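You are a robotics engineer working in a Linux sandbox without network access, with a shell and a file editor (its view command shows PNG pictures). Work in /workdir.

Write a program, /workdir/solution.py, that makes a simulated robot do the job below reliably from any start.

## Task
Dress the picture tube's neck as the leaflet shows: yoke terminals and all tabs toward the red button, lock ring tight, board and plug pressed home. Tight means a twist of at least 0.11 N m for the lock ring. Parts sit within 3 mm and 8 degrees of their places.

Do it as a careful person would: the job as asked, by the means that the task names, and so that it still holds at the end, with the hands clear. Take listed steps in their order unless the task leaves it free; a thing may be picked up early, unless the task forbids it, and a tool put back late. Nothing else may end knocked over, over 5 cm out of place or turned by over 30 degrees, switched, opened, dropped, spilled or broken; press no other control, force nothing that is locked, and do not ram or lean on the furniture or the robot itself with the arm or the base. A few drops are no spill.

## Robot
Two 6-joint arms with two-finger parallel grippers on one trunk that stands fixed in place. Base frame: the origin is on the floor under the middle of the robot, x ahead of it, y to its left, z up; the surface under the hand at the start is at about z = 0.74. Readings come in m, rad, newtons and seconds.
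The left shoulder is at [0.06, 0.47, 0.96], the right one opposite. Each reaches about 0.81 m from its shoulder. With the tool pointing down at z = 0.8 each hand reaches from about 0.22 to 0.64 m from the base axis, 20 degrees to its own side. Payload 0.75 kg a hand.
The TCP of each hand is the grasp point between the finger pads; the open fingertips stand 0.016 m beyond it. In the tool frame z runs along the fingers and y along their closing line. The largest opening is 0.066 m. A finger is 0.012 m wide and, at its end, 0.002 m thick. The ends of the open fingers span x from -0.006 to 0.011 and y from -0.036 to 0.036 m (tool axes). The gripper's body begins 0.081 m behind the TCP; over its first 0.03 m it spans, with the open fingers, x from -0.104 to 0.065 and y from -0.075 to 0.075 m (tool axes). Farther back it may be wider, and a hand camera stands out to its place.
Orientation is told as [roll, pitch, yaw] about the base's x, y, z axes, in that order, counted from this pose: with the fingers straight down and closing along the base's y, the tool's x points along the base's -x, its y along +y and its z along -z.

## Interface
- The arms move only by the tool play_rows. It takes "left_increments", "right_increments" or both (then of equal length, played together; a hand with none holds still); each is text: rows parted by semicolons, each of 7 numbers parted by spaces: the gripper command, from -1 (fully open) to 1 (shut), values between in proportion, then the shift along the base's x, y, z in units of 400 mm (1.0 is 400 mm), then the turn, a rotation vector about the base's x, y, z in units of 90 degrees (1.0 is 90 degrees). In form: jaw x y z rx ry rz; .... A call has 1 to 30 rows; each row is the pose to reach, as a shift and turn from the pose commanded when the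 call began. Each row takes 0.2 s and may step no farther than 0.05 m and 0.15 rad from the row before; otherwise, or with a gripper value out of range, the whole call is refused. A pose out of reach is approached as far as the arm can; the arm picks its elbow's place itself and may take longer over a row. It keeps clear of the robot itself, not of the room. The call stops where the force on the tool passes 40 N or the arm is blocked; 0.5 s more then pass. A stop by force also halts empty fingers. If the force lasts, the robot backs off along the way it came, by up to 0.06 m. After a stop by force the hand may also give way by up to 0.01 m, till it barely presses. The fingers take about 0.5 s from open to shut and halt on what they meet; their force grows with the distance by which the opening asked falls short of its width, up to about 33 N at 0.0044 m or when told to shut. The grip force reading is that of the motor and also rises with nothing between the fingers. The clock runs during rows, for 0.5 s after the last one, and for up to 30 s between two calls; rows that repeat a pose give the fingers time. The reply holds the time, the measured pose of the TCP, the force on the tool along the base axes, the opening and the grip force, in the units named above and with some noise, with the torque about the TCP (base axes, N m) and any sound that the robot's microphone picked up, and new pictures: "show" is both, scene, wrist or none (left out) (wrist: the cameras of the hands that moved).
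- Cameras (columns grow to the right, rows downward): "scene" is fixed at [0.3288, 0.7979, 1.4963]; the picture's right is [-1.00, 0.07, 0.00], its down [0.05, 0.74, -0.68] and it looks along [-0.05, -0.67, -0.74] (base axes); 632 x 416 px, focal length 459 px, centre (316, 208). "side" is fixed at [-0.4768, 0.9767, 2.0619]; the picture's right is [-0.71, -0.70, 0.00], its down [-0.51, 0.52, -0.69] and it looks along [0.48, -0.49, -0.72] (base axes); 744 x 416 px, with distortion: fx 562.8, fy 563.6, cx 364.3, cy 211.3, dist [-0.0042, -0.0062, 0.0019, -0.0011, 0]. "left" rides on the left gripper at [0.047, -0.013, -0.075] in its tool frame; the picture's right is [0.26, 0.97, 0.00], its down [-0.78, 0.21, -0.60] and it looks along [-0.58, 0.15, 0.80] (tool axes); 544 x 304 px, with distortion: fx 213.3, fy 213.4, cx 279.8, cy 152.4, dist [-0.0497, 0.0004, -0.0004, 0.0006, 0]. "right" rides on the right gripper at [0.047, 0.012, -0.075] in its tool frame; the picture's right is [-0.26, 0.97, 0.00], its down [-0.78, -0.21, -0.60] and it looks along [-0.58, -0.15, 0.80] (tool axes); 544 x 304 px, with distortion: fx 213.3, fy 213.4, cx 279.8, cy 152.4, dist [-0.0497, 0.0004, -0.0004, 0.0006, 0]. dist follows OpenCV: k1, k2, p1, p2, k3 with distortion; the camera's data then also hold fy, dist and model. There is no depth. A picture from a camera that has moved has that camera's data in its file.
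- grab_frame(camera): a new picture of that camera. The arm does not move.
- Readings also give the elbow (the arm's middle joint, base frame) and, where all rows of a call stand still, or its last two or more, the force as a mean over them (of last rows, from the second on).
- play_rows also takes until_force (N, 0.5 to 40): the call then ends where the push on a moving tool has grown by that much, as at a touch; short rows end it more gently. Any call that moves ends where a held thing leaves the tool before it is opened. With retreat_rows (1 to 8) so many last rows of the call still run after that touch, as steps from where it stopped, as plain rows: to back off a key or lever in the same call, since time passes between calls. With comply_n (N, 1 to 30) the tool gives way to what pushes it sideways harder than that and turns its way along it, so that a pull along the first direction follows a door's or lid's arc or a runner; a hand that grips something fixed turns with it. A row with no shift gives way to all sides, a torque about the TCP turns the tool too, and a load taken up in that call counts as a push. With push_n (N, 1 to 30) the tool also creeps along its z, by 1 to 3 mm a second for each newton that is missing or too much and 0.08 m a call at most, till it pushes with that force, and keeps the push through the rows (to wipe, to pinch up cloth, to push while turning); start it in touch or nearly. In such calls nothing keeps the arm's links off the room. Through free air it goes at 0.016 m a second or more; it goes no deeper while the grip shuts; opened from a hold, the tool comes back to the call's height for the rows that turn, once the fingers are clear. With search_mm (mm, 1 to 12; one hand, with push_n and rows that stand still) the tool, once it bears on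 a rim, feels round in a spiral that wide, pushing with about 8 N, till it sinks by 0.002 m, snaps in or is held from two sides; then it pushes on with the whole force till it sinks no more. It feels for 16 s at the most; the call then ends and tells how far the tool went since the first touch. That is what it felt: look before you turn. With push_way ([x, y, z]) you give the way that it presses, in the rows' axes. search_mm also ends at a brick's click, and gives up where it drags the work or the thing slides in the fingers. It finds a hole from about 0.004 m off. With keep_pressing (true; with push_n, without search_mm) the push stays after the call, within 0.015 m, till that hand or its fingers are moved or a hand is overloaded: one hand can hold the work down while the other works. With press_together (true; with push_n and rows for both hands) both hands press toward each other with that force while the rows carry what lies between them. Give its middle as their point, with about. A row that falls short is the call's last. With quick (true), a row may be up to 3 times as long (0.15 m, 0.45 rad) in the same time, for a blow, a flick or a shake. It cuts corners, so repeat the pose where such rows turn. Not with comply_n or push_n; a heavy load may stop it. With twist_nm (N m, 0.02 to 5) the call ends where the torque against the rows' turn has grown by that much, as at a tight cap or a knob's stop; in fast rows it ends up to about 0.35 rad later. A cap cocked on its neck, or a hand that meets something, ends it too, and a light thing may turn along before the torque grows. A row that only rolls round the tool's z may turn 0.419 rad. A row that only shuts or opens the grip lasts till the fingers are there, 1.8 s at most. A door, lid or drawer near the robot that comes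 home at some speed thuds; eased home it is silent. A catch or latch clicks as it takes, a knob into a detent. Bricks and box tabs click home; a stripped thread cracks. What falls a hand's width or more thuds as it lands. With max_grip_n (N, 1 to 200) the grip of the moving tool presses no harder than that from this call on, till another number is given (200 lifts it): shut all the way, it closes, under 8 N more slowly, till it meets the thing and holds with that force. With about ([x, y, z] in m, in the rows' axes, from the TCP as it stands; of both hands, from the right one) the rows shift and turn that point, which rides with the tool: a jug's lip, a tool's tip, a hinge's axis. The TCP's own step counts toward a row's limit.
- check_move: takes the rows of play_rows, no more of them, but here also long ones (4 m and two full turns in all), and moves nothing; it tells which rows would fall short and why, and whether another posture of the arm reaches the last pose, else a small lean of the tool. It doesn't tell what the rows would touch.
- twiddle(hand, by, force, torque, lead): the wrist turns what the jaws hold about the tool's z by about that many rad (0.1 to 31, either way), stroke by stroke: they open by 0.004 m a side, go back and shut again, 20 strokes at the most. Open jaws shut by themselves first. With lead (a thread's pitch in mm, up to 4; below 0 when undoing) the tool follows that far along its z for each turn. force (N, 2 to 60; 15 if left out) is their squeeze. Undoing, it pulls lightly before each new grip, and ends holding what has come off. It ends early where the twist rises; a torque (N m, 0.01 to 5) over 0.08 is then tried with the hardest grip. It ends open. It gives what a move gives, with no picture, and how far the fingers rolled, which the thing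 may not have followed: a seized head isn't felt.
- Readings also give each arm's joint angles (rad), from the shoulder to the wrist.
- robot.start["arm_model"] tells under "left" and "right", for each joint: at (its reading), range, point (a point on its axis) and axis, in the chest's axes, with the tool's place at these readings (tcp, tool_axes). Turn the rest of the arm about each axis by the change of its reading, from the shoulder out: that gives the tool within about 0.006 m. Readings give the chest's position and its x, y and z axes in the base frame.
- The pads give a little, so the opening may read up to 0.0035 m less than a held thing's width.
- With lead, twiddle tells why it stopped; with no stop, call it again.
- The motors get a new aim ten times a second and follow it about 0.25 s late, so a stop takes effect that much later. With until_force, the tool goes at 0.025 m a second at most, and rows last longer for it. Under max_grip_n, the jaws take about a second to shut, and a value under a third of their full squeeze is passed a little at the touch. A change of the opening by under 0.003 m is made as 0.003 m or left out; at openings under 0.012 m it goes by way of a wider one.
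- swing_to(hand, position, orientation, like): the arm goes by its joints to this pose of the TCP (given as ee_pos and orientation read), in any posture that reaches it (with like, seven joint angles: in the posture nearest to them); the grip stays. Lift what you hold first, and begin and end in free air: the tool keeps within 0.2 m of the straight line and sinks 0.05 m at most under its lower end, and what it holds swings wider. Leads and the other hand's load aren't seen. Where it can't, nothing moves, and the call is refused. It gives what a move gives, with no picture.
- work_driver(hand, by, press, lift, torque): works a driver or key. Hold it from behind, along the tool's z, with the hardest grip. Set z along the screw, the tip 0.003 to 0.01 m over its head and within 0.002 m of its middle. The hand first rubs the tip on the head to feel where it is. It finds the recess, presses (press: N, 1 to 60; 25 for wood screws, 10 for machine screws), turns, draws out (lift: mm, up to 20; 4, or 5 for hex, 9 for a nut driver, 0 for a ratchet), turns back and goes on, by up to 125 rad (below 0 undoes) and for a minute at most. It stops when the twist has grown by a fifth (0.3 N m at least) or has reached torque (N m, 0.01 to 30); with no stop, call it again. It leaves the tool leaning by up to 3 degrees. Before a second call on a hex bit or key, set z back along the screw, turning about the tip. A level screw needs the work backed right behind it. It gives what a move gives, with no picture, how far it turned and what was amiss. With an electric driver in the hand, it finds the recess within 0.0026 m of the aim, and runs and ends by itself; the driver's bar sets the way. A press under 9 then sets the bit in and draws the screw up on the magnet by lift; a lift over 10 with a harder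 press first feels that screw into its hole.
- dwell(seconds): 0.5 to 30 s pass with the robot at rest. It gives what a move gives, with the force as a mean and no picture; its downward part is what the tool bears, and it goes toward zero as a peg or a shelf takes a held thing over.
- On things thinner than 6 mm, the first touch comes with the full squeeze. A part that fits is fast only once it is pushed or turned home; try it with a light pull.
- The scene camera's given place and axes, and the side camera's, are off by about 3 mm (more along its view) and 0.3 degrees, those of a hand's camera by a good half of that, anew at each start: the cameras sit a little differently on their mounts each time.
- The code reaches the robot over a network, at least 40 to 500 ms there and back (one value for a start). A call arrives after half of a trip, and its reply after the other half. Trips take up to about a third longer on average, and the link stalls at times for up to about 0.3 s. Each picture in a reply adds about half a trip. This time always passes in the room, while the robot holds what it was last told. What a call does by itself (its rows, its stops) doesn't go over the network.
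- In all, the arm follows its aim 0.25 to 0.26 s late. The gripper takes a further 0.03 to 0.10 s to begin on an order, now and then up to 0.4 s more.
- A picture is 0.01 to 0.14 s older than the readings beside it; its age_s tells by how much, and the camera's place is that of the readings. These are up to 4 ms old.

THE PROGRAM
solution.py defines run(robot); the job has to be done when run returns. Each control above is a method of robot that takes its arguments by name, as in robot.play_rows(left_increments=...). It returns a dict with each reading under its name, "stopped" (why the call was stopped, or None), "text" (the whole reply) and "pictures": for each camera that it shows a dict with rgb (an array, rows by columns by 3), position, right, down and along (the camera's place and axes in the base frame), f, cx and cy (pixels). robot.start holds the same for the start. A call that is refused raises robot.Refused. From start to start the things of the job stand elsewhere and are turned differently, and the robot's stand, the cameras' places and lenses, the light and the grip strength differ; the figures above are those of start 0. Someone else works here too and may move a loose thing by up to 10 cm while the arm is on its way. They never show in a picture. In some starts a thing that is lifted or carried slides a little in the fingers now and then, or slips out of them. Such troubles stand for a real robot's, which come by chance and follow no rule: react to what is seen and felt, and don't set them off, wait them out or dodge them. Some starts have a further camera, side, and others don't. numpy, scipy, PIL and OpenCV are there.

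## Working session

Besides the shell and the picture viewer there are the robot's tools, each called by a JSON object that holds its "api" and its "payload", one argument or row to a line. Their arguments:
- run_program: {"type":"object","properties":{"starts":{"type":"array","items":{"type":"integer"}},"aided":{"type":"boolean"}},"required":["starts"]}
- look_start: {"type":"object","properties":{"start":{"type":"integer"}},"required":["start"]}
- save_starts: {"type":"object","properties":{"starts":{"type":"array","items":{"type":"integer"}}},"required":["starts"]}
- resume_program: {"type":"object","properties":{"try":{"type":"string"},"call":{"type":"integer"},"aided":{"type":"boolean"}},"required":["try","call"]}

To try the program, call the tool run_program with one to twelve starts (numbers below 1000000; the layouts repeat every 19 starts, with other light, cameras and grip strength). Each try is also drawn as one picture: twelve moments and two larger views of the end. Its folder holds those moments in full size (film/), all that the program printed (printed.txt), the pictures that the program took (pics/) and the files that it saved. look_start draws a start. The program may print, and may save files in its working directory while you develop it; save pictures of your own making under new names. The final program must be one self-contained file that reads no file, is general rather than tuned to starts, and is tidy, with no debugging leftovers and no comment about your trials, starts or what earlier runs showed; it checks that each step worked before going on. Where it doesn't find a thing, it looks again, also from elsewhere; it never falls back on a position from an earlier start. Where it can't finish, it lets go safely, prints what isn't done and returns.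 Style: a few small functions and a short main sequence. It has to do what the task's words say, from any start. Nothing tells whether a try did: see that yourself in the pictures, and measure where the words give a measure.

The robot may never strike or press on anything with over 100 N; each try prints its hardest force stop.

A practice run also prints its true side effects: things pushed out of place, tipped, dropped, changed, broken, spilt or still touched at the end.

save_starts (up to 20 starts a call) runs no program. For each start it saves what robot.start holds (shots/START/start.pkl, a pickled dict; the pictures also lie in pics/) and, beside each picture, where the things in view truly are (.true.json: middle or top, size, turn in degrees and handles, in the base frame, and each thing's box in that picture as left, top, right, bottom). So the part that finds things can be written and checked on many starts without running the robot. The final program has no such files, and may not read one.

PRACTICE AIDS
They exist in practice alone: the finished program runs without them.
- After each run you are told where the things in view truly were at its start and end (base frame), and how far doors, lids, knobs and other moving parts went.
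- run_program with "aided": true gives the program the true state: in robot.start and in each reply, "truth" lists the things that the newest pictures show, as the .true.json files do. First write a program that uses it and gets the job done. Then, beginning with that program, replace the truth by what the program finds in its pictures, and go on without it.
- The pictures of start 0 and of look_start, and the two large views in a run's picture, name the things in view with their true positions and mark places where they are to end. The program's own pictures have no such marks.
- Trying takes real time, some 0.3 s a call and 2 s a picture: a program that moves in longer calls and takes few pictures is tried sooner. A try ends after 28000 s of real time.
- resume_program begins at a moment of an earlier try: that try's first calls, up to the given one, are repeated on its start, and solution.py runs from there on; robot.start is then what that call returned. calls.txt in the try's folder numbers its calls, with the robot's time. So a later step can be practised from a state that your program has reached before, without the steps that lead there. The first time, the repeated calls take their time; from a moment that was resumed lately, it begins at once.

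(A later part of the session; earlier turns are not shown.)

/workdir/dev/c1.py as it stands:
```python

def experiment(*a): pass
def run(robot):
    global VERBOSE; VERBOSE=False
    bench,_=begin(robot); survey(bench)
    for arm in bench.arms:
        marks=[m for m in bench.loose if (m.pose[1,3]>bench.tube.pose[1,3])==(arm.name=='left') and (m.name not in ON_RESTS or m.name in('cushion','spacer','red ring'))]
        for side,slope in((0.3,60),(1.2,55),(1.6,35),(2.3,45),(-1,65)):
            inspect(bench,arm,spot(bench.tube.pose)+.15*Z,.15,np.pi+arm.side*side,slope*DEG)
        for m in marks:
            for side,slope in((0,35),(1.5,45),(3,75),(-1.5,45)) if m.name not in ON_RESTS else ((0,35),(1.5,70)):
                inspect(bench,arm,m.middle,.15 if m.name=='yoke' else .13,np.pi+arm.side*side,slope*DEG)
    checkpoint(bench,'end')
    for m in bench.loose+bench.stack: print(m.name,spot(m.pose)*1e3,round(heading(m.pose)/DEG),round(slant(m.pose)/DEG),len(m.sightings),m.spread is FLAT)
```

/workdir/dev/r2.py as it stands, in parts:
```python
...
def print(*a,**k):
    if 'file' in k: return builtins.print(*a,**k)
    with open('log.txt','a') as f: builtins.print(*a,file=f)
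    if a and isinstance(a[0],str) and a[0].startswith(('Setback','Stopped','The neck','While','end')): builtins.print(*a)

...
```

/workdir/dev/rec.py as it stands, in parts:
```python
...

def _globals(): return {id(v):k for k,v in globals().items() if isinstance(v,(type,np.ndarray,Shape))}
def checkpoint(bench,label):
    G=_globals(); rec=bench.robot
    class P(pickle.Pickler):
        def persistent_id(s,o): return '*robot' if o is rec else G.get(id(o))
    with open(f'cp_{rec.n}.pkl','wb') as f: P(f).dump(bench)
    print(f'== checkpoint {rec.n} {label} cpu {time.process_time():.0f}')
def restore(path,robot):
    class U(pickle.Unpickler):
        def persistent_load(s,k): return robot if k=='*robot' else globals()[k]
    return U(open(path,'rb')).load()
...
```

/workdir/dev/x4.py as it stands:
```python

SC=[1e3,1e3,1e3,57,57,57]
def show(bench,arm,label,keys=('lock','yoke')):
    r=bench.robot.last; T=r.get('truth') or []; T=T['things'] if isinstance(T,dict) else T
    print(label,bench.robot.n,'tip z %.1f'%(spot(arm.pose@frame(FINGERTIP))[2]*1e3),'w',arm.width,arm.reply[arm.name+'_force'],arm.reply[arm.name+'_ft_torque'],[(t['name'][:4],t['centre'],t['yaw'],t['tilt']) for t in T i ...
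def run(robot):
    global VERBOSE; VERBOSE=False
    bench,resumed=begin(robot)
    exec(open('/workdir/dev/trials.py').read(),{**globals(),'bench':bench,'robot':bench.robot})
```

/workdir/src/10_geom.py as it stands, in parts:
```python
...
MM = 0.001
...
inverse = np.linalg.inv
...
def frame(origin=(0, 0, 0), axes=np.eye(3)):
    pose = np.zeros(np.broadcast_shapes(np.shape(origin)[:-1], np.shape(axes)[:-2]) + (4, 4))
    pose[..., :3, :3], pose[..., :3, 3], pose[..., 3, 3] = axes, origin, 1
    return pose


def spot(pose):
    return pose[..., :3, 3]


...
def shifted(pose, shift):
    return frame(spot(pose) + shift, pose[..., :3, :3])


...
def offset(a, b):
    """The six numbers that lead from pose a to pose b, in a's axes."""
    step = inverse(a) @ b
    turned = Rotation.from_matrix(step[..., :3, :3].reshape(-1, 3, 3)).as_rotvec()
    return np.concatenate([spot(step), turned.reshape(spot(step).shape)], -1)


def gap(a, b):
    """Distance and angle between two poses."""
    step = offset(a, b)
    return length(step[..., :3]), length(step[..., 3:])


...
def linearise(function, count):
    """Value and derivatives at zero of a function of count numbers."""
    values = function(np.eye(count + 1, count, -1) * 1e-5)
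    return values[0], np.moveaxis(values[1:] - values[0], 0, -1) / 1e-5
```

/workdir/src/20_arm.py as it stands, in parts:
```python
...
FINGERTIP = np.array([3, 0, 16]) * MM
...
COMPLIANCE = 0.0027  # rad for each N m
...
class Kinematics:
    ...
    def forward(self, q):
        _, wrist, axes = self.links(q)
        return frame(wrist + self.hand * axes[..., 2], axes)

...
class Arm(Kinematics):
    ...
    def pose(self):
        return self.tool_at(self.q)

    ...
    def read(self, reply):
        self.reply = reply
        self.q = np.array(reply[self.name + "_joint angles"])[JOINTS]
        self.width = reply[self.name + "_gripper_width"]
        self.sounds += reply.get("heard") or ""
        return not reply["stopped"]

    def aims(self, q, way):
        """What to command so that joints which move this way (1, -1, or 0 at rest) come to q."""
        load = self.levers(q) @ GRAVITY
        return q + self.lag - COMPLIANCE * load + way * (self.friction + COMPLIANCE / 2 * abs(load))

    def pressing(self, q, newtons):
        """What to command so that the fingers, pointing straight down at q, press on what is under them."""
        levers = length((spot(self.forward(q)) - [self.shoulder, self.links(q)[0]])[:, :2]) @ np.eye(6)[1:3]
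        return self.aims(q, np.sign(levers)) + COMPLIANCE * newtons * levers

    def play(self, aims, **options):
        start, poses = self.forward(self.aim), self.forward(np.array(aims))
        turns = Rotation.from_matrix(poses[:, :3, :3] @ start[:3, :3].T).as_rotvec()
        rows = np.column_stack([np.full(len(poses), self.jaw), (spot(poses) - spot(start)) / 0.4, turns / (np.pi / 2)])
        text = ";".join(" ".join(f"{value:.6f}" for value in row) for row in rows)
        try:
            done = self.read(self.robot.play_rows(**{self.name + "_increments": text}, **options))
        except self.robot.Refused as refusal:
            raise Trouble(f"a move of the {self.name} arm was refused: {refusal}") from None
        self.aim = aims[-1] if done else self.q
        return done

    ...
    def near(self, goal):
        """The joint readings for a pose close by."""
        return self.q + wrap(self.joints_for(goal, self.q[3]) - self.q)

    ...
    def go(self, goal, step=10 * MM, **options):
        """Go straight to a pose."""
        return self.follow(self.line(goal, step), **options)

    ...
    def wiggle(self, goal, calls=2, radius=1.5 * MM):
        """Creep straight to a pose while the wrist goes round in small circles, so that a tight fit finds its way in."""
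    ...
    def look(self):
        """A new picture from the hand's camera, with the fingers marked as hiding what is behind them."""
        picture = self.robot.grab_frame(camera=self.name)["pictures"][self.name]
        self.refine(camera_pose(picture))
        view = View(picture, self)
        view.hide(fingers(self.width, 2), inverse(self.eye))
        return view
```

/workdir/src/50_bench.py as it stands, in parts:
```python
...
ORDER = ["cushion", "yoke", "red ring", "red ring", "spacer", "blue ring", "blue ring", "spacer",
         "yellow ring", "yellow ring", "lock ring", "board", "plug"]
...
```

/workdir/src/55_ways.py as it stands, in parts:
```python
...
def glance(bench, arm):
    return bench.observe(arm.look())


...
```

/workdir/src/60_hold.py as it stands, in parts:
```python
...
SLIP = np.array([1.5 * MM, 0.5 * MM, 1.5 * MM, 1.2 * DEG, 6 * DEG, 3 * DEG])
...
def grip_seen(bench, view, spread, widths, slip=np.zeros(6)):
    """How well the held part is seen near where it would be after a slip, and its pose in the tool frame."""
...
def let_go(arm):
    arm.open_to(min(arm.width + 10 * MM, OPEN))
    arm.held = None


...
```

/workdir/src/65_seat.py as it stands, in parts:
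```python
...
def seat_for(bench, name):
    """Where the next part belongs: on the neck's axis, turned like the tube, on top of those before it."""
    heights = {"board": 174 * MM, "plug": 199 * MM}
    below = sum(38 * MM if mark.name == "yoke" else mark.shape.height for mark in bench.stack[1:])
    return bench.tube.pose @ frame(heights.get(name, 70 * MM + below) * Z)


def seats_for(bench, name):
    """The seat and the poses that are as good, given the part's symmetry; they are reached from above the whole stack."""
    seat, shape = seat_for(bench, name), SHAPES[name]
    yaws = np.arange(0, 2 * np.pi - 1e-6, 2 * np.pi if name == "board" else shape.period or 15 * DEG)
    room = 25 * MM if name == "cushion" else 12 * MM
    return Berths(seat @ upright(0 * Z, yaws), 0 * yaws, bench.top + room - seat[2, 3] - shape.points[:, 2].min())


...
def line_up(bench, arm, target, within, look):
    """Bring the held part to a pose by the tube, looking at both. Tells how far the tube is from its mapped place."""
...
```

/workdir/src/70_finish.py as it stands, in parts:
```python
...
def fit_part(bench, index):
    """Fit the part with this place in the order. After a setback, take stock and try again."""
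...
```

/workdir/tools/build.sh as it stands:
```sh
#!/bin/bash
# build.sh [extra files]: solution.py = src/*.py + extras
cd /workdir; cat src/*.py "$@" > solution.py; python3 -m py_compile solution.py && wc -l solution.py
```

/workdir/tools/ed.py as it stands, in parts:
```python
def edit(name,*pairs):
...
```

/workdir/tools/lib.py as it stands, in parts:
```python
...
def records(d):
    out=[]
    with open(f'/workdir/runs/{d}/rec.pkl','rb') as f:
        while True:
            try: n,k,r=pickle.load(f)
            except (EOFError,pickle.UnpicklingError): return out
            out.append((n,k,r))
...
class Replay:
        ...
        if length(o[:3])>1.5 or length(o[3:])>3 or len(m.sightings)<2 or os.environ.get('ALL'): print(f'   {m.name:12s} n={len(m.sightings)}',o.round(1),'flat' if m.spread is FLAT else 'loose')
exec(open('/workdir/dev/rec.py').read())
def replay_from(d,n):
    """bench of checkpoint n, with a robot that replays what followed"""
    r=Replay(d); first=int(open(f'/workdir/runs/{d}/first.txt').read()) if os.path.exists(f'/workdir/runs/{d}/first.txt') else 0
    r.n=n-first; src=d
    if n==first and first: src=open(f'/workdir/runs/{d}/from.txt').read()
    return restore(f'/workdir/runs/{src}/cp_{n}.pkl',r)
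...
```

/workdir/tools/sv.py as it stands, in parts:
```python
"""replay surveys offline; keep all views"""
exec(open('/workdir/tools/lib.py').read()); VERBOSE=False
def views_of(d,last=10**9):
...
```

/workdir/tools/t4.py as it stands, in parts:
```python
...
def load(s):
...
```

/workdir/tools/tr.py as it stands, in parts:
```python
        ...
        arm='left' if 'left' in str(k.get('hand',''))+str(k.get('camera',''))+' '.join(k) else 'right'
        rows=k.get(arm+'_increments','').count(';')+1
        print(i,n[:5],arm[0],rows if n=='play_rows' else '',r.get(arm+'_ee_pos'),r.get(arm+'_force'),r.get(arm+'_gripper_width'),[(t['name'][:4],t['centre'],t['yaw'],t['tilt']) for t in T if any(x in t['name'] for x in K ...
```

```bash
cd /workdir/tools; cat tr.py pic.py sw.py c1.py; cat > /tmp/a.py <<'E'
exec(open('/workdir/tools/lib.py').read())
R=records('044_start4')
for i in list(range(620,626))+list(range(646,668)):
    n,k,r=R[i]
    if n!='play_rows': print(i,n); continue
    key=[x for x in k if 'increments' in x][0]; a=key.split('_')[0]
    rows=np.array([[float(v) for v in row.split()] for row in k[key].split(';')])
    print(i,len(rows),'last',rows[-1,1:4]*400,rows[-1,4:]*90,'pos',np.array(r[a+'_ee_pos'])*1e3,'stop' if r['stopped'] else '', np.array(r[a+'_force']))
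    if r['stopped']: print('    ',r['text'][:600].replace('\n',' | '))
E
python3 /tmp/a.py
```

```text
"""tr.py run first last key...: truth of things at each picture"""
from lib import *
d,a,b=sys.argv[1],int(sys.argv[2]),int(sys.argv[3]); K=sys.argv[4:]
first=int(open(f'/workdir/runs/{d}/first.txt').read()) if os.path.exists(f'/workdir/runs/{d}/first.txt') else 0
for i,(n,k,r) in enumerate(records(d),first):
    if a<=i<=b:
        if isinstance(r,str): print(i,n,'REFUSED',r); continue
        T=r.get('truth') or []; T=T['things'] if isinstance(T,dict) else T
        arm='left' if 'left' in str(k.get('hand',''))+str(k.get('camera',''))+' '.join(k) else 'right'
        rows=k.get(arm+'_increments','').count(';')+1
        print(i,n[:5],arm[0],rows if n=='play_rows' else '',r.get(arm+'_ee_pos'),r.get(arm+'_force'),r.get(arm+'_gripper_width'),[(t['name'][:4],t['centre'],t['yaw'],t['tilt']) for t in T if any(x in t['name'] for x in K)],r.get('stopped') or '',r.get('heard') or '')
"""pic.py run cols scale [l,t,r,b] call...: the pictures of these calls (or a-b), turned by 180 degrees"""
from lib import *
a=sys.argv[1:]; d=a[0]; cols=int(a[1]); s=float(a[2]); a=a[3:]; crop=None
if ',' in a[0]: crop=list(map(int,a[0].split(','))); a=a[1:]
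want=[i for x in a for i in (range(int(x.split('-')[0]),int(x.split('-')[1])+1) if '-' in x else [int(x)])]
first=int(open(f'/workdir/runs/{d}/first.txt').read()) if os.path.exists(f'/workdir/runs/{d}/first.txt') else 0
ims=[]
for i,(n,k,r) in enumerate(records(d),first):
    if i in want and not isinstance(r,str):
        for c,p in decoded(r)['pictures'].items():
            im=p['rgb'] if c in('scene','side') else p['rgb'][::-1,::-1]
            im=cv2.resize(im,(544,304))
            if crop: im=im[crop[1]:crop[3],crop[0]:crop[2]]
            im=(255*(im/255)**.75).astype(np.uint8)
            ims.append(label(cv2.resize(im,None,fx=s,fy=s,interpolation=cv2.INTER_CUBIC),f'{i} {c}'))
sheet(ims,cols)
from lib import *
rows=[]
for d in sys.argv[1:]:
    R=records(d); R0=records(d if not os.path.exists(f'../runs/{d}/from.txt') else open(f'../runs/{d}/from.txt').read())[0][2]
    K={a:Kinematics(decoded(R0),a) for a in('left','right')}; last=R[0][2]
    for i,(n,k,r) in enumerate(R[:1000]):
        if n=='swing_to':
            a=k['hand']; q0=np.array(last[a+'_joint angles'])[JOINTS]; q1=np.array(k['like'])[JOINTS]
            T=K[a].forward(np.linspace(q0,q1,30)); up=T[:,:3,:3]@T[0,2,:3]; tilt=angle_between(up,Z)/DEG
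            sl=T[0]@nudge(np.linspace(0,1,30)[:,None]*offset(T[0],T[-1])); dev=gap(T,sl)[1].max()/DEG
            zt=angle_between(T[:,:3,2],-Z)/DEG
            held=last[a+'_gripper_force']>1 and last[a+'_gripper_width']>.005
            if held: rows.append((isinstance(r,str),d,i,round(tilt.max()),round(tilt[-1]),round(dev),round(gap(T[0],T[-1])[1]/DEG),round(zt[0]),round(zt.max()),round(zt[-1]),q1-q0))
        if not isinstance(r,str) and 'left_joint angles' in r: last=r
print('refused run call maxtilt endtilt dev turn z0 zmax z1')
for r in sorted(rows,key=lambda r:-r[3])[:45]: print(*r)
from lib import *
import lib; lib.VERBOSE=False
b=replay_from('043_start4',60); b.robot.R=b.robot.R[:120]
for a in b.arms:
    if a.grip is None: a.grip=frame()
_o=Bench.observe
def o(bench,view,*a):
    r=_o(bench,view,*a); shoulder_covered(bench,view)
    return r
Bench.observe=o
try: fit_part(b,0)
except Replay.End as e: print('end',e)
620 3 last [0. 0. 0.] [-0. -0.  0.] pos [376.2 197.4 913.5]  [ 3.2 -2.9  1.1]
621 3 last [ -4.56   4.04 -16.63] [ 1.62  1.82 -0.  ] pos [375.5 198.4 912.6]  [ 0.1 -0.9 14.5]
622 26 last [0. 0. 0.] [   2.63    3.56 -166.1 ] pos [375.5 197.8 911.9] stop [ 1.7 -1.8  1.4]
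     clock: 1157.0 | left_ee_pos: [0.3755, 0.1978, 0.9119] | left_orientation: [0.031, 0.004, -1.288] | left_force: [1.7, -1.8, 1.4] | left_ft_torque: [0.13, 0.17, -0.21] | left_gripper_width: 0.0397 | left_gripper_force: 28.5 | left_joint angles: [0.726, 0.278, 0.0, 1.707, -0.031, 1.143, -0.55] | left_elbow: [0.1639, 0.377, 1.2318] | right_ee_pos: [0.2938, -0.4943, 1.108] | right_orientation: [0.0, 0.0, -0.101] | right_force: [0.1, -0.4, -0.6] | right_ft_torque: [0.02, -0.01, -0.01] | right_gripper_width: 0.066 | right_gripper_force: 0.0 | right_joint angles: [-0.103, -0.396, 0.0, 1.806, 0.0, 1.733, -0.003] | right_elbow: [-0.00
623 2 last [ 2.8  -3.04 10.66] [-1.14 -1.13  0.1 ] pos [375.5 197.7 912.2]  [ 1.5 -1.  -6.7]
624 3 last [0. 0. 0.] [0. 0. 0.] pos [375.9 196.8 914.8]  [-0.1 -0.2 -4.4]
625 13 last [ 0.34 -0.3   3.08] [-3.66  0.44 67.67] pos [377.5 197.1 921.1]  [-1.6  2.1 -1.9]
646 4 last [-0.22 -0.03  0.44] [-0.06  0.    0.02] pos [375.5 197.6 914.3]  [-2.6  3.9 -0.8]
647 3 last [0. 0. 0.] [-0. -0. -0.] pos [375.5 197.6 914.6]  [-3.8  4.5  0.6]
648 3 last [ -6.18   5.42 -16.53] [2.09 2.38 0.12] pos [375.6 197.7 914.2]  [-0.8  2.9 13.4]
649 26 last [0. 0. 0.] [  -0.01    2.34 -166.14] pos [376.  196.8 913.6] stop [ 2.7 -1.3  2.3]
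     clock: 1197.6 | left_ee_pos: [0.376, 0.1968, 0.9136] | left_orientation: [0.0, -0.031, 0.644] | left_force: [2.7, -1.3, 2.3] | left_ft_torque: [-0.06, 0.1, -0.21] | left_gripper_width: 0.0397 | left_gripper_force: 28.9 | left_joint angles: [0.728, 0.281, 0.0, 1.695, -0.033, 1.161, 1.384] | left_elbow: [0.1649, 0.377, 1.2319] | right_ee_pos: [0.2938, -0.4943, 1.108] | right_orientation: [0.0, 0.0, -0.101] | right_force: [0.0, -0.5, 0.0] | right_ft_torque: [0.02, -0.01, -0.01] | right_gripper_width: 0.066 | right_gripper_force: 0.0 | right_joint angles: [-0.103, -0.396, 0.0, 1.806, 0.0, 1.733, -0.003] | right_elbow: [-0.001, -
650 2 last [ 1.84 -2.87  3.65] [-2.1  -0.86 -0.71] pos [376.1 197.  913.5]  [ 2.7 -2.4  2.2]
651 3 last [0. 0. 0.] [-0. -0. -0.] pos [378.7 194.5 913.5]  [ 4.3 -3.7 -1.9]
652 10 last [ 3.45 -2.03  0.12] [  0.65  -2.04 -49.36] pos [379.5 191.9 917.9]  [-4.   4.8 -1.2]
653 grab_frame
654 10 last [ 0.95 -2.86  4.51] [  0.15  -2.89 -48.38] pos [380.2 189.6 921.1]  [-2.1  0.7 -1. ]
655 6 last [-4.34  5.85 -5.28] [ 3.55 -0.19 -3.37] pos [377.2 196.1 911.5]  [ 2.  -1.5 -1.4]
656 4 last [-1.89 -0.25  0.71] [ 0.19 -0.26 -0.48] pos [373.2 195.3 913.8]  [-3.5  0.7 -1.9]
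657 4 last [-0.61 -0.35 -0.39] [ 0.27 -0.14 -0.03] pos [372.9 195.3 913.5]  [-0.1  1.  -1.3]
658 4 last [ 0.33  0.49 -0.37] [ 0.24 -0.18  0.14] pos [373.7 196.6 913. ]  [-2.8  3.  -1.9]
659 4 last [ 0.24  0.58 -0.36] [ 0.27 -0.15  0.03] pos [374.4 196.2 912.8]  [ 0.1  1.  -1.7]
660 4 last [0.91 0.26 1.1 ] [ 0.11 -0.35 -0.2 ] pos [374.2 194.9 914.5]  [ 1.1 -0.8 -1. ]
661 4 last [ 0.28  1.01 -0.79] [ 0.37 -0.07 -0.15] pos [374.1 199.3 913.7]  [-3.   1.9 -1.5]
662 4 last [ 0.94 -0.5  -0.22] [-0.12 -0.13  0.03] pos [378.4 194.5 916.8]  [ 2.3 -2.4  0.6]
663 11 last [ 1.83 -2.89 44.52] [-0.59 -0.06  0.04] pos [379.6 192.9 959.7]  [ 2.3 -2.6 -0.1]
664 3 last [0. 0. 0.] [ 0. -0.  0.] pos [379.6 193.  959.8]  [ 2.5 -2.7  0.4]
665 swing_to
666 swing_to
667 swing_to
```

```bash
cd /workdir; grep -h REFUSED runs/04[3-5]*/log.txt runs/04[3-5]*/printed.txt 2>/dev/null | sort | uniq -c | head; tail -60 runs/044_start4/log.txt | cut -c1-220
```

```text
     41 REFUSED swing_to it found no way there; nothing moved
== checkpoint 720 board cpu 170
   pads [np.float64(1.9), np.float64(-0.53)]
   examined board [437.82   3.09 749.35] slant 0 [np.float64(0.76), np.float64(0.76), np.float64(0.84)]
board left cost 0.00 lean 8 True [ 0.91  1.01  0.87 -0.04  1.11  0.04] cpu 186 1318.3
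   mark [-0.04 -0.01  0.05  0.08  0.24 -0.16] True 0.71
   mark [ 0.24 -0.06 -1.04  0.14 -0.04 -0.19] True 0.8
   width 0.0115 0.012 29.0 [ 0.44 -0.75 -0.29  0.09 -0.01  0.24]
   grip [0.4  0.78] [ 0.9   0.2   1.35  1.04 -0.67  0.13] 0.0115
   grip [0.61 0.84] [-1.99 -0.23  0.31 -0.18  2.48  0.08] 0.0115
   miss [ 1.13 -0.23 -0.61 -2.54 -0.1   0.3 ] shift [ 0.14 -0.27  0.33]
   grip [0.95 0.85] [ 0.  0.  0.  0.  0. -0.] 0.0115
   miss [-0.2   0.15  0.54  0.31 -0.06 -0.08] shift [0.29 0.05 0.05]
   miss [-0.15  0.49  0.05  0.05  0.15 -0.18] shift [0.13 0.21 0.23]
   entered [ 1.15  0.16 -6.6   0.28 -0.11 -0.23] share 0.8 tipped 0.3 [-2.1, 1.7, -2.9]
   down [ 0.66 -0.04  1.45  0.13  0.04  0.16] -16.2 [-2.0, 2.2, -1.9]
   seated [-0.08 -0.29  0.05] tilt 2.8 spin -0.8 [0.82]
   press 8 [1.1, -0.5, 10.7] [-0.63 -0.18  2.54] 
   press 12 [-0.1, 1.6, 9.2] [-0.63 -0.18  2.54] 
   press 16 [-1.0, 2.4, 11.5] [-0.63 -0.18  2.54] 
  [785] text: heard: snap
   press 20 [-0.1, -0.3, 13.5] [-0.06 -0.29  4.  ] snap
== checkpoint 788 plug cpu 191
   direct inf ferry 0.0818680329649035 48 196.882548732
plug right cost 0.08 lean 53 False [ 1.02  0.57  2.04 -1.44  0.5   2.12] cpu 197 132.5
   mark [ 0.32  0.07  0.01 -0.1   0.7  -0.33] True 0.92
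   mark [ 0.03 -0.01  0.07  0.06  0.02  0.06] True 0.94
   width 0.0189 0.02 28.9 [-0.76  0.6  -0.38 -0.25 -0.02  0.07]
   grip [1. 1.] [ 0.34 -0.02 -0.26 -0.02 -1.84  0.27] 0.0189
   examined plug [362.42  -1.   753.39] slant 91 [np.float64(0.91), np.float64(0.86), np.float64(0.93)]
plug left cost 0.27 lean 53 False [ 1.25  0.85  1.42 -0.92  0.83  1.79] cpu 213 1436.5
   mark [ 0.26 -0.23  0.08 -0.32  0.34 -0.36] True 0.97
   mark [-0.32 -0.17  0.28 -0.46 -0.84 -0.02] True 0.96
   width 0.0189 0.02 29.3 [ 0.32  0.38 -0.55  0.06 -0.03  0.29]
   grip [0.96 1.  ] [ 0.15  0.    0.03 -0.   -0.13 -0.11] 0.0189
REFUSED swing_to it found no way there; nothing moved
   grip [0.94 0.72] [-0. -0. -0. -0.  0. -0.] 0.0189
   miss [-1.02  0.88 -0.1   0.15  0.02  0.23] shift [ 0.18 -0.18  0.04]
   miss [ 0.73  0.13  0.46  0.3  -0.12 -0.27] shift [ 0.04 -0.34 -0.04]
   entered [-0.27 -0.03 -2.81  0.4   5.05 -0.43] share 0.68 tipped 5.5 [-3.2, 0.0, 4.6]
   grip [1.15 0.88] [-0. -0. -0. -0.  0. -0.] 0.0189
   miss [ 0.28 -0.63 -0.09  0.13  0.09 -0.21] shift [ 0.08 -0.07  0.01]
   entered [-0.04  0.05 -2.84  0.31  5.1  -0.16] share 0.56 tipped 5.6 [-1.7, -0.9, 2.9]
   grip [1.15 0.76] [-0. -0. -0. -0.  0. -0.] 0.0189
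   miss [ 0.5   0.93 -0.08 -0.12  0.07  0.06] shift [ 0.2  -0.32 -0.15]
   miss [ 0.57 -0.03 -0.48  0.31 -0.04 -0.28] shift [ 0.07 -0.25 -0.09]
   entered [ 0.   -0.09 -3.03  0.29  6.15 -0.25] share 0.68 tipped 6.5 [-0.3, 0.4, 0.8]
   grip [1.15 0.81] [-0. -0. -0. -0.  0. -0.] 0.0189
   miss [-0.18 -0.38  0.16 -0.21  0.12 -0.08] shift [ 0.06 -0.33 -0.08]
   entered [ 1.41 -0.33 -2.9   0.29 -0.19 -0.31] share 0.52 tipped 0.6 [1.1, 1.2, 1.5]
   grip [1.15 0.96] [-0. -0. -0. -0.  0. -0.] 0.0189
   examined plug [362.95  -2.14 753.03] slant 90 [np.float64(0.91), np.float64(0.82), np.float64(0.92)]
Setback: the plug does not go on.
   examined plug [363.02  -2.18 753.27] slant 90 [np.float64(0.93), np.float64(0.87), np.float64(1.0)]
plug left cost 0.54 lean 53 False [ 1.24  0.85  1.42 -0.91  0.81  1.8 ] cpu 254 1688.1
   mark [ 0.05  0.13  0.03  0.11 -0.29 -0.86] False 0.97
   mark [ 0.13  0.21  0.02  0.23 -0.31 -1.21] False 0.98
   width 0.0189 0.02 28.8 [ 0.22  0.18 -0.24 -0.19  0.08 -0.08]
   grip [0.4 1. ] [ 0.96 -0.01  0.31 -0.04 -0.46  0.  ] 0.0189
REFUSED swing_to it found no way there; nothing moved
end: overtime at plug 931
```

```bash
cd /workdir/tools; python3 tr.py 044_start4 836 880 plug 'neck board' | cut -c1-250; cat ../runs/044_start4/printed.txt | tail -20 | cut -c1-300
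```

```text
836 play_ l 12 [0.3248, -0.0062, 0.8048] [-0.1, 0.6, -0.5] 0.0189 [('neck', [0.375, 0.2, 0.935], -90.0, 0), ('spar', [0.34, 0.001, 0.793], -90.0, 90)]  
837 grab_ l  None None None [('neck', [0.375, 0.2, 0.935], -90.0, 0), ('spar', [0.34, 0.001, 0.793], -90.0, 90)]  
838 swing l  [0.3295, -0.0288, 0.9691] [0.7, -5.5, -2.9] 0.0189 [('neck', [0.375, 0.2, 0.935], -90.0, 0), ('spar', [0.348, -0.024, 0.957], -91.0, 95)]  
839 swing_to REFUSED it found no way there; nothing moved
840 play_ l 26 [0.3545, 0.0289, 1.0193] [1.0, -0.3, -1.8] 0.0189 [('neck', [0.375, 0.2, 0.935], -90.0, 0), ('spar', [0.374, 0.035, 1.008], -132.0, 96)]  
841 play_ l 26 [0.3699, 0.0904, 1.0654] [2.2, -5.3, 1.0] 0.0189 [('neck', [0.375, 0.2, 0.935], -90.0, 0), ('spar', [0.39, 0.097, 1.054], 149.0, 63)]  
842 play_ l 26 [0.3741, 0.1587, 1.0988] [0.8, -1.8, -0.4] 0.0189 [('neck', [0.375, 0.2, 0.935], -90.0, 0), ('spar', [0.395, 0.166, 1.088], 89.0, 17)]  
843 swing l  [0.3591, 0.1905, 0.9856] [0.2, 0.0, 1.8] 0.0189 [('neck', [0.375, 0.2, 0.935], -90.0, 0), ('spar', [0.377, 0.2, 0.973], 90.0, 1)]  
844 play_ l 4 [0.3573, 0.191, 0.9785] [0.8, 0.8, -0.5] 0.0189 [('neck', [0.375, 0.2, 0.935], -90.0, 0), ('spar', [0.375, 0.2, 0.966], 90.0, 1)]  
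845 grab_ l  None None None [('neck', [0.375, 0.2, 0.935], -90.0, 0), ('spar', [0.375, 0.201, 0.967], 90.0, 1)]  
846 play_ l 4 [0.3581, 0.1907, 0.9736] [-0.4, 3.7, -1.4] 0.0189 [('neck', [0.375, 0.2, 0.935], -90.0, 0), ('spar', [0.376, 0.2, 0.962], 90.0, 1)]  
847 play_ l 4 [0.358, 0.1888, 0.9746] [2.5, -1.0, -1.2] 0.0189 [('neck', [0.375, 0.2, 0.935], -90.0, 0), ('spar', [0.376, 0.198, 0.963], 89.0, 1)]  
848 play_ l 4 [0.3576, 0.1915, 0.9733] [-0.8, 0.0, -2.0] 0.0189 [('neck', [0.375, 0.2, 0.935], -90.0, 0), ('spar', [0.375, 0.201, 0.961], 90.0, 1)]  
849 play_ l 4 [0.3579, 0.1896, 0.9726] [0.2, -1.1, -1.3] 0.0189 [('neck', [0.375, 0.2, 0.935], -90.0, 0), ('spar', [0.376, 0.199, 0.961], 89.0, 1)]  
850 play_ l 4 [0.3587, 0.1906, 0.9738] [0.6, -1.9, -1.0] 0.0189 [('neck', [0.375, 0.2, 0.935], -90.0, 0), ('spar', [0.377, 0.2, 0.962], 90.0, 1)]  
851 grab_ l  None None None [('neck', [0.375, 0.2, 0.935], -90.0, 0), ('spar', [0.377, 0.2, 0.962], 89.0, 1)]  
852 play_ l 27 [0.3587, 0.1896, 0.9714] [-0.2, -0.5, 0.1] 0.0189 [('neck', [0.375, 0.2, 0.935], -90.0, 0), ('spar', [0.376, 0.199, 0.96], 89.0, 5)]  
853 play_ l 27 [0.3587, 0.1901, 0.9691] [-3.2, 0.0, 4.6] 0.0189 [('neck', [0.375, 0.2, 0.935], -90.0, 0), ('spar', [0.376, 0.2, 0.958], 89.0, 5)]  
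854 grab_ l  None None None [('neck', [0.375, 0.2, 0.935], -90.0, 0), ('spar', [0.376, 0.2, 0.958], 89.0, 5)]  
855 play_ l 8 [0.3584, 0.1909, 0.9805] [0.1, -1.3, -1.2] 0.0189 [('neck', [0.375, 0.2, 0.935], -90.0, 0), ('spar', [0.376, 0.2, 0.969], 89.0, 5)]  
856 grab_ l  None None None [('neck', [0.375, 0.2, 0.935], -90.0, 0), ('spar', [0.376, 0.2, 0.969], 89.0, 5)]  
857 play_ l 4 [0.3579, 0.1914, 0.975] [-2.3, 3.2, -2.1] 0.0189 [('neck', [0.375, 0.2, 0.935], -90.0, 0), ('spar', [0.376, 0.201, 0.963], 90.0, 5)]  
858 play_ l 4 [0.3585, 0.1895, 0.9739] [-0.7, 0.6, -2.3] 0.0189 [('neck', [0.375, 0.2, 0.935], -90.0, 0), ('spar', [0.376, 0.199, 0.962], 89.0, 5)]  
859 grab_ l  None None None [('neck', [0.375, 0.2, 0.935], -90.0, 0), ('spar', [0.376, 0.199, 0.962], 89.0, 5)]  
860 play_ l 27 [0.359, 0.1913, 0.9705] [-1.7, 1.3, -1.1] 0.0189 [('neck', [0.375, 0.2, 0.935], -90.0, 0), ('spar', [0.377, 0.201, 0.959], 89.0, 6)]  
861 play_ l 27 [0.3592, 0.19, 0.9692] [-1.7, -0.9, 2.9] 0.0189 [('neck', [0.375, 0.2, 0.935], -90.0, 0), ('spar', [0.377, 0.2, 0.957], 89.0, 6)]  
862 grab_ l  None None None [('neck', [0.375, 0.2, 0.935], -90.0, 0), ('spar', [0.377, 0.2, 0.957], 89.0, 6)]  
863 play_ l 8 [0.3602, 0.189, 0.9824] [-1.4, 2.0, 0.9] 0.0189 [('neck', [0.375, 0.2, 0.935], -90.0, 0), ('spar', [0.378, 0.198, 0.97], 89.0, 6)]  
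864 grab_ l  None None None [('neck', [0.375, 0.2, 0.935], -90.0, 0), ('spar', [0.378, 0.198, 0.97], 89.0, 6)]  
865 play_ l 4 [0.3592, 0.1917, 0.9719] [-0.6, 2.8, 0.2] 0.0189 [('neck', [0.375, 0.2, 0.935], -90.0, 0), ('spar', [0.377, 0.201, 0.96], 90.0, 7)]  
866 play_ l 4 [0.3587, 0.1912, 0.9741] [0.8, 0.1, -0.2] 0.0189 [('neck', [0.375, 0.2, 0.935], -90.0, 0), ('spar', [0.376, 0.201, 0.962], 89.0, 7)]  
867 grab_ l  None None None [('neck', [0.375, 0.2, 0.935], -90.0, 0), ('spar', [0.376, 0.201, 0.962], 89.0, 7)]  
868 play_ l 4 [0.3576, 0.1901, 0.9721] [-0.1, -0.6, -0.4] 0.0189 [('neck', [0.375, 0.2, 0.935], -90.0, 0), ('spar', [0.375, 0.2, 0.96], 90.0, 7)]  
869 play_ l 4 [0.358, 0.19, 0.9725] [-0.5, -2.6, -2.4] 0.0189 [('neck', [0.375, 0.2, 0.935], -90.0, 0), ('spar', [0.375, 0.199, 0.961], 89.0, 7)]  
870 play_ l 4 [0.3577, 0.1903, 0.9753] [0.0, -2.4, -0.9] 0.0189 [('neck', [0.375, 0.2, 0.935], -90.0, 0), ('spar', [0.375, 0.2, 0.963], 89.0, 7)]  
871 play_ l 4 [0.3585, 0.1911, 0.975] [-1.6, 1.1, -1.2] 0.0189 [('neck', [0.375, 0.2, 0.935], -90.0, 0), ('spar', [0.376, 0.201, 0.963], 89.0, 6)]  
872 play_ l 4 [0.3588, 0.1901, 0.9736] [0.5, -2.3, -2.1] 0.0189 [('neck', [0.375, 0.2, 0.935], -90.0, 0), ('spar', [0.376, 0.2, 0.962], 89.0, 7)]  
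873 grab_ l  None None None [('neck', [0.375, 0.2, 0.935], -90.0, 0), ('spar', [0.376, 0.2, 0.962], 89.0, 7)]  
874 play_ l 27 [0.3593, 0.191, 0.9698] [0.4, -0.9, -0.8] 0.0189 [('neck', [0.375, 0.2, 0.935], -90.0, 0), ('spar', [0.377, 0.2, 0.958], 90.0, 6)]  
875 play_ l 27 [0.3592, 0.19, 0.969] [-0.3, 0.4, 0.8] 0.0189 [('neck', [0.375, 0.2, 0.935], -90.0, 0), ('spar', [0.377, 0.2, 0.957], 89.0, 6)]  
876 grab_ l  None None None [('neck', [0.375, 0.2, 0.935], -90.0, 0), ('spar', [0.377, 0.2, 0.957], 89.0, 6)]  
877 play_ l 8 [0.36, 0.1887, 0.981] [1.6, -6.2, -0.5] 0.0189 [('neck', [0.375, 0.2, 0.935], -90.0, 0), ('spar', [0.377, 0.198, 0.969], 89.0, 6)]  
878 grab_ l  None None None [('neck', [0.375, 0.2, 0.935], -90.0, 0), ('spar', [0.377, 0.198, 0.969], 89.0, 6)]  
879 play_ l 4 [0.3585, 0.1918, 0.972] [0.1, -0.6, -1.9] 0.0189 [('neck', [0.375, 0.2, 0.935], -90.0, 0), ('spar', [0.376, 0.201, 0.96], 89.0, 6)]  
880 play_ l 4 [0.3581, 0.1919, 0.974] [0.2, 1.0, -0.1] 0.0189 [('neck', [0.375, 0.2, 0.935], -90.0, 0), ('spar', [0.375, 0.201, 0.962], 90.0, 6)]  
Setback: the red ring does not go on.
Setback: the lock ring is not where it was.
Setback: the left arm does not get to its place.
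Setback: the plug does not go on.
end: overtime at plug 931
```

```bash
cd /workdir/tools; cat > mkcp.py <<'E'
"""mkcp.py run cp n: replay from checkpoint cp with the present code and save a checkpoint just before the call after n"""
from lib import *
import lib; lib.VERBOSE=False
d,cp,n=sys.argv[1],int(sys.argv[2]),int(sys.argv[3])
b=replay_from(d,cp); first=cp-b.robot.n; b.robot.R=b.robot.R[:n-first+1]
os.chdir('/tmp')
try:
    for i in range(b.index,len(ORDER)): b.index=i; fit_part(b,i)
except Replay.End as e: print('end',e)
os.chdir(f'/workdir/runs/{d}'); b.robot.n=n
exec(open('/workdir/dev/rec.py').read().split('def _globals')[1].split('def restore')[0].join(['def _globals','']),lib.__dict__)
lib.checkpoint(b,'made')
E
python3 mkcp.py 044_start4 788 845; cat /tmp/log.txt | tail -5; ls ../runs/044_start4/; python3 - <<'E'
import json
print([t for t in json.load(open('/workdir/shots/4/pics/000_scene.true.json'))['things'] if 'plug' in t['name']])
E
```

```text
   direct inf ferry 0.0818680329649035 48 10.923309877
plug right cost 0.08 lean 53 False [ 1.02  0.57  2.04 -1.44  0.5   2.12] cpu 11 132.5
   mark [ 0.32  0.07  0.01 -0.1   0.7  -0.33] True 0.92
   mark [ 0.03 -0.01  0.07  0.06  0.02  0.06] True 0.94
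   width 0.0189 0.02 28.9 [-0.76  0.6  -0.38 -0.25 -0.02  0.07]
   grip [1. 1.] [ 0.34 -0.02 -0.26 -0.02 -1.84  0.27] 0.0189
   examined plug [362.42  -1.   753.39] slant 91 [np.float64(0.91), np.float64(0.86), np.float64(0.93)]
plug left cost 0.27 lean 53 False [ 1.25  0.85  1.42 -0.92  0.83  1.79] cpu 28 1436.5
   mark [ 0.26 -0.23  0.08 -0.32  0.34 -0.36] True 0.97
   mark [-0.32 -0.17  0.28 -0.46 -0.84 -0.02] True 0.96
   width 0.0189 0.02 29.3 [ 0.32  0.38 -0.55  0.06 -0.03  0.29]
   grip [0.96 1.  ] [ 0.15  0.    0.03 -0.   -0.13 -0.11] 0.0189
   grip [0.94 0.72] [-0. -0. -0. -0.  0. -0.] 0.0189
   miss [-1.02  0.88 -0.1   0.15  0.02  0.23] shift [ 0.18 -0.18  0.04]
end call 846 play_rows
== checkpoint 845 made cpu 32
bias.txt
calls.txt
cp_126.pkl
cp_157.pkl
cp_247.pkl
cp_288.pkl
cp_327.pkl
cp_360.pkl
cp_394.pkl
cp_432.pkl
cp_472.pkl
cp_64.pkl
cp_720.pkl
cp_788.pkl
cp_845.pkl
cp_90.pkl
film
film.png
log.txt
pics
printed.txt
rec.pkl
solution.py
[{'name': 'spark gap plug', 'centre': [0.38, -0.143, 0.754], 'size': [0.02, 0.012, 0.024], 'yaw': -82.0, 'tilt': 90, 'foot_top_z': [0.748, 0.76], 'box': [501, 337, 519, 354]}]cat: /tmp/log.txt: No such file or directory
```

```bash
cd /workdir; cat > /tmp/e.py <<'E'
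exec(open('tools/ed.py').read())
edit('20_arm',
 ("self.aim = aims[-1] if done else self.q\n","self.aim = aims[-1] if done else self.aims(self.q, 0)\n"),
 (("    def pressing(self, q, newtons):","    def play(self"),'''    def pressing(self, q, newtons):
        """What to command so that the fingertips at q press straight down on what is under them."""
        levers = -linearise(lambda step: spot(self.forward(q + step) @ frame(FINGERTIP * Z))[:, 2], 6)[1]
        return self.aims(q, np.clip(levers / 0.05, -1, 1)) + COMPLIANCE * newtons * levers

'''))
E
cat tools/ed.py; python3 /tmp/e.py; sed -n 108,122p src/20_arm.py
cat > dev/trials.py <<'E'
arm=bench.arms[0]; arm.read(robot.start); name='plug'
seats=seats_for(bench,name); seat=min(seats.poses,key=lambda p:gap(p,arm.pose@arm.grip)[1]); spin=inverse(seats.poses[0])@seat
above=lambda h: shifted(seat_for(bench,name)@spin,h*Z)
K=('plug','neck board','picture')
shift=line_up(bench,arm,lambda:above(10.5*MM),0.6*MM,glance); show(bench,arm,'lined',K)
arm.wiggle(shifted(above(3*MM),shift)@inverse(arm.grip),2,1.0*MM); show(bench,arm,'wiggled',K); print(offset(above(0),arm.pose@arm.grip)*SC)
glance(bench,arm)
q=arm.near(shifted(arm.pose,-2*MM*Z))
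for n in range(4,40,4):
    arm.play([arm.pressing(q,n)]*4); show(bench,arm,f'press {n}',K); print('    ',offset(above(0),arm.pose@arm.grip)*SC,arm.sounds,(arm.q-q)*1e3)
    v=arm.look(); s,g=grip_seen(bench,v,SLIP*[1,.3,1,.5,1,1],(5,3,2)); print('    ',s,offset(arm.grip,g)*SC)
    if arm.sounds: break
arm.play([arm.aims(arm.q,0)]*3); let_go(arm); show(bench,arm,'let go',K); arm.go(shifted(arm.pose,20*MM*Z)); arm.look(); show(bench,arm,'up',K)
E
tools/build.sh dev/rec.py dev/x4.py; echo "044_start4 845" > dev/resume.txt
```

```text
def edit(name,*pairs):
    p=f'/workdir/src/{name}.py'; s=open(p).read()
    for a,b in pairs:
        if isinstance(a,tuple):
            i=s.index(a[0]); j=s.index(a[1],i) if a[1] else len(s); s=s[:i]+b+s[j:]
        else:
            assert a in s,a; s=s.replace(a,b)
    open(p,'w').write(s)
        return self.mount @ nudge(self.errors[12:])

    def read(self, reply):
        self.reply = reply
        self.q = np.array(reply[self.name + "_joint angles"])[JOINTS]
        self.width = reply[self.name + "_gripper_width"]
        self.sounds += reply.get("heard") or ""
        return not reply["stopped"]

    def aims(self, q, way):
        """What to command so that joints which move this way (1, -1, or 0 at rest) come to q."""
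        load = self.levers(q) @ GRAVITY
        return q + self.lag - COMPLIANCE * load + way * (self.friction + COMPLIANCE / 2 * abs(load))

    def pressing(self, q, newtons):
1997 solution.py
```

{"api": "resume_program", "payload": {
  "try": "044_start4",
  "call": 845,
  "aided": true
}}

```text
start 4: the program ran to its end; ended at 1586 s after 28 calls; force stops 0; side effects: none; picture: runs/046_start4/film.png
truly, at the start (base frame, m): rubber cushion middle [0.285, 0.36, 0.759], turned -90.0 degrees; deflection yoke middle [0.426, 0.416, 0.791], turned 31.0 degrees; magnet ring middle [0.365, -0.11, 0.758], turned -90.0 degrees; magnet ring middle [0.29, 0.44, 0.758], turned 90.0 degrees; spacer ring middle [0.37, 0.515, 0.757], turned -90.0 degrees; magnet ring middle [0.28, -0.035, 0.758], turned -90.0 degrees; magnet ring middle [0.28, 0.515, 0.758], turned -90.0 degrees; spacer ring middle [0.285, 0.04, 0.757], turned -90.0 degrees; magnet ring middle [0.29, -0.11, 0.758], turned 90.0 degrees; magnet ring middle [0.365, -0.035, 0.758], turned -90.0 degrees; lock ring middle [0.37, 0.04, 0.754], turned -90.0 degrees; neck board middle [0.437, 0.005, 0.76], turned 132.0 degrees; spark gap plug middle [0.38, -0.143, 0.754], turned -82.0 degrees; picture tube middle [0.375, 0.2, 0.841], turned -90.0 degrees; tube job board middle [0.44, 0.2, 0.752], turned -90.0 degrees; tube leaflet middle [0.601, 0.2, 0.881], turned -90.0 degrees
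truly, at the end (base frame, m): rubber cushion middle [0.375, 0.201, 0.821], turned -141.0 degrees; deflection yoke middle [0.372, 0.201, 0.867], turned -89.0 degrees; magnet ring middle [0.37, 0.2, 0.868], turned -88.0 degrees; magnet ring middle [0.37, 0.2, 0.864], turned -89.0 degrees; spacer ring middle [0.375, 0.2, 0.882], turned 40.0 degrees; magnet ring middle [0.37, 0.2, 0.875], turned -87.0 degrees; magnet ring middle [0.37, 0.2, 0.879], turned -91.0 degrees; spacer ring middle [0.375, 0.201, 0.871], turned 92.0 degrees; magnet ring middle [0.37, 0.2, 0.89], turned -92.0 degrees; magnet ring middle [0.37, 0.2, 0.886], turned -91.0 degrees; lock ring middle [0.375, 0.201, 0.898], turned -102.0 degrees; neck board middle [0.375, 0.2, 0.935], turned -90.0 degrees; spark gap plug middle [0.376, 0.2, 0.952], turned 90.0 degrees; picture tube middle [0.375, 0.2, 0.841], turned -90.0 degrees; tube job board middle [0.44, 0.2, 0.752], turned -90.0 degrees; tube leaflet middle [0.601, 0.2, 0.881], turned -90.0 degrees
   miss [ 0.18  0.82 -1.14 -0.25  0.15  0.42] shift [ 0.05 -0.2   0.04]
   miss [-0.35  0.24 -0.92  0.64  0.29 -0.47] shift [ 0.17 -0.2   0.06]
lined 858 tip z 964.2 w 0.0189 [1.4, -1.2, 0.2] [-0.02, 0.08, -0.08] [('neck', [0.375, 0.2, 0.935], -90.0, 0), ('spar', [0.376, 0.2, 0.962], 89.0, 2), ('pict', [0.375, 0.2, 0.841], -90.0, 0)]
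wiggled 860 tip z 959.3 w 0.0189 [-1.6, 1.7, 2.6] [0.13, 0.02, 0.06] [('neck', [0.375, 0.2, 0.935], -90.0, 0), ('spar', [0.376, 0.2, 0.957], 90.0, 3), ('pict', [0.375, 0.2, 0.841], -90.0, 0)]
[ 0.03 -0.12  4.78 -0.17 -0.16  0.13]
press 4 862 tip z 959.3 w 0.0189 [-4.4, 1.0, 9.1] [0.09, -0.14, 0.19] [('neck', [0.375, 0.2, 0.935], -90.0, 0), ('spar', [0.376, 0.2, 0.957], 89.0, 2), ('pict', [0.375, 0.2, 0.841], -90.0, 0)]
     [ 0.54  0.02  4.7  -0.03 -0.61 -0.41]  [  0.46  -5.03   3.8  -11.07  -1.06  -0.44]
     0.8076923076923077 [-0.86  0.    0.12  0.02  3.48 -0.01]
press 8 864 tip z 957.4 w 0.0189 [-4.1, 5.3, 11.1] [-0.02, -0.11, -0.05] [('neck', [0.375, 0.2, 0.935], -90.0, 0), ('spar', [0.376, 0.2, 0.955], 89.0, 3), ('pict', [0.375, 0.2, 0.841], -90.0, 0)]
     [ 0.03 -0.38  2.84  0.21 -0.49 -0.45]  [  2.46  -0.03   3.8  -11.07  -0.06   0.56]
     0.8461538461538461 [-0.71 -0.    0.1  -0.03  2.94  0.04]
press 12 866 tip z 957.1 w 0.0189 [-4.9, 1.1, 13.9] [0.17, -0.05, 0.18] [('neck', [0.375, 0.2, 0.935], -90.0, 0), ('spar', [0.376, 0.2, 0.955], 89.0, 2), ('pict', [0.375, 0.2, 0.841], -90.0, 0)]
     [-0.   -0.19  2.51  0.34 -0.55 -0.59]  [  2.46  -0.03   5.8  -14.07  -1.06   0.56]
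     0.7307692307692307 [-0.62  0.    0.08  0.01  2.55  0.01]
  [868] text: heard: snap
press 16 868 tip z 953.6 w 0.0189 [-2.1, 1.6, 10.9] [-0.05, -0.18, 0.07] [('neck', [0.375, 0.2, 0.935], -90.0, 0), ('spar', [0.376, 0.2, 0.952], 89.0, 3), ('pict', [0.375, 0.2, 0.841], -90.0, 0)]
     [ 0.14  0.61 -0.93  0.64 -0.28 -0.5 ] snap [  0.46   6.97   7.8  -14.07  -3.06   2.56]
     0.75 [ 0.49  0.12  0.32  0.82  0.17 -0.65]
let go 871 tip z 953.3 w 0.0288 [-0.7, 0.7, -0.5] [0.0, -0.05, 0.06] [('neck', [0.375, 0.2, 0.935], -90.0, 0), ('spar', [0.376, 0.2, 0.952], 90.0, 1), ('pict', [0.375, 0.2, 0.841], -90.0, 0)]
up 873 tip z 972.9 w 0.0288 [0.9, -0.6, 1.3] [0.04, 0.08, -0.03] [('neck', [0.375, 0.2, 0.935], -90.0, 0), ('spar', [0.376, 0.2, 0.952], 90.0, 1), ('pict', [0.375, 0.2, 0.841], -90.0, 0)]
```

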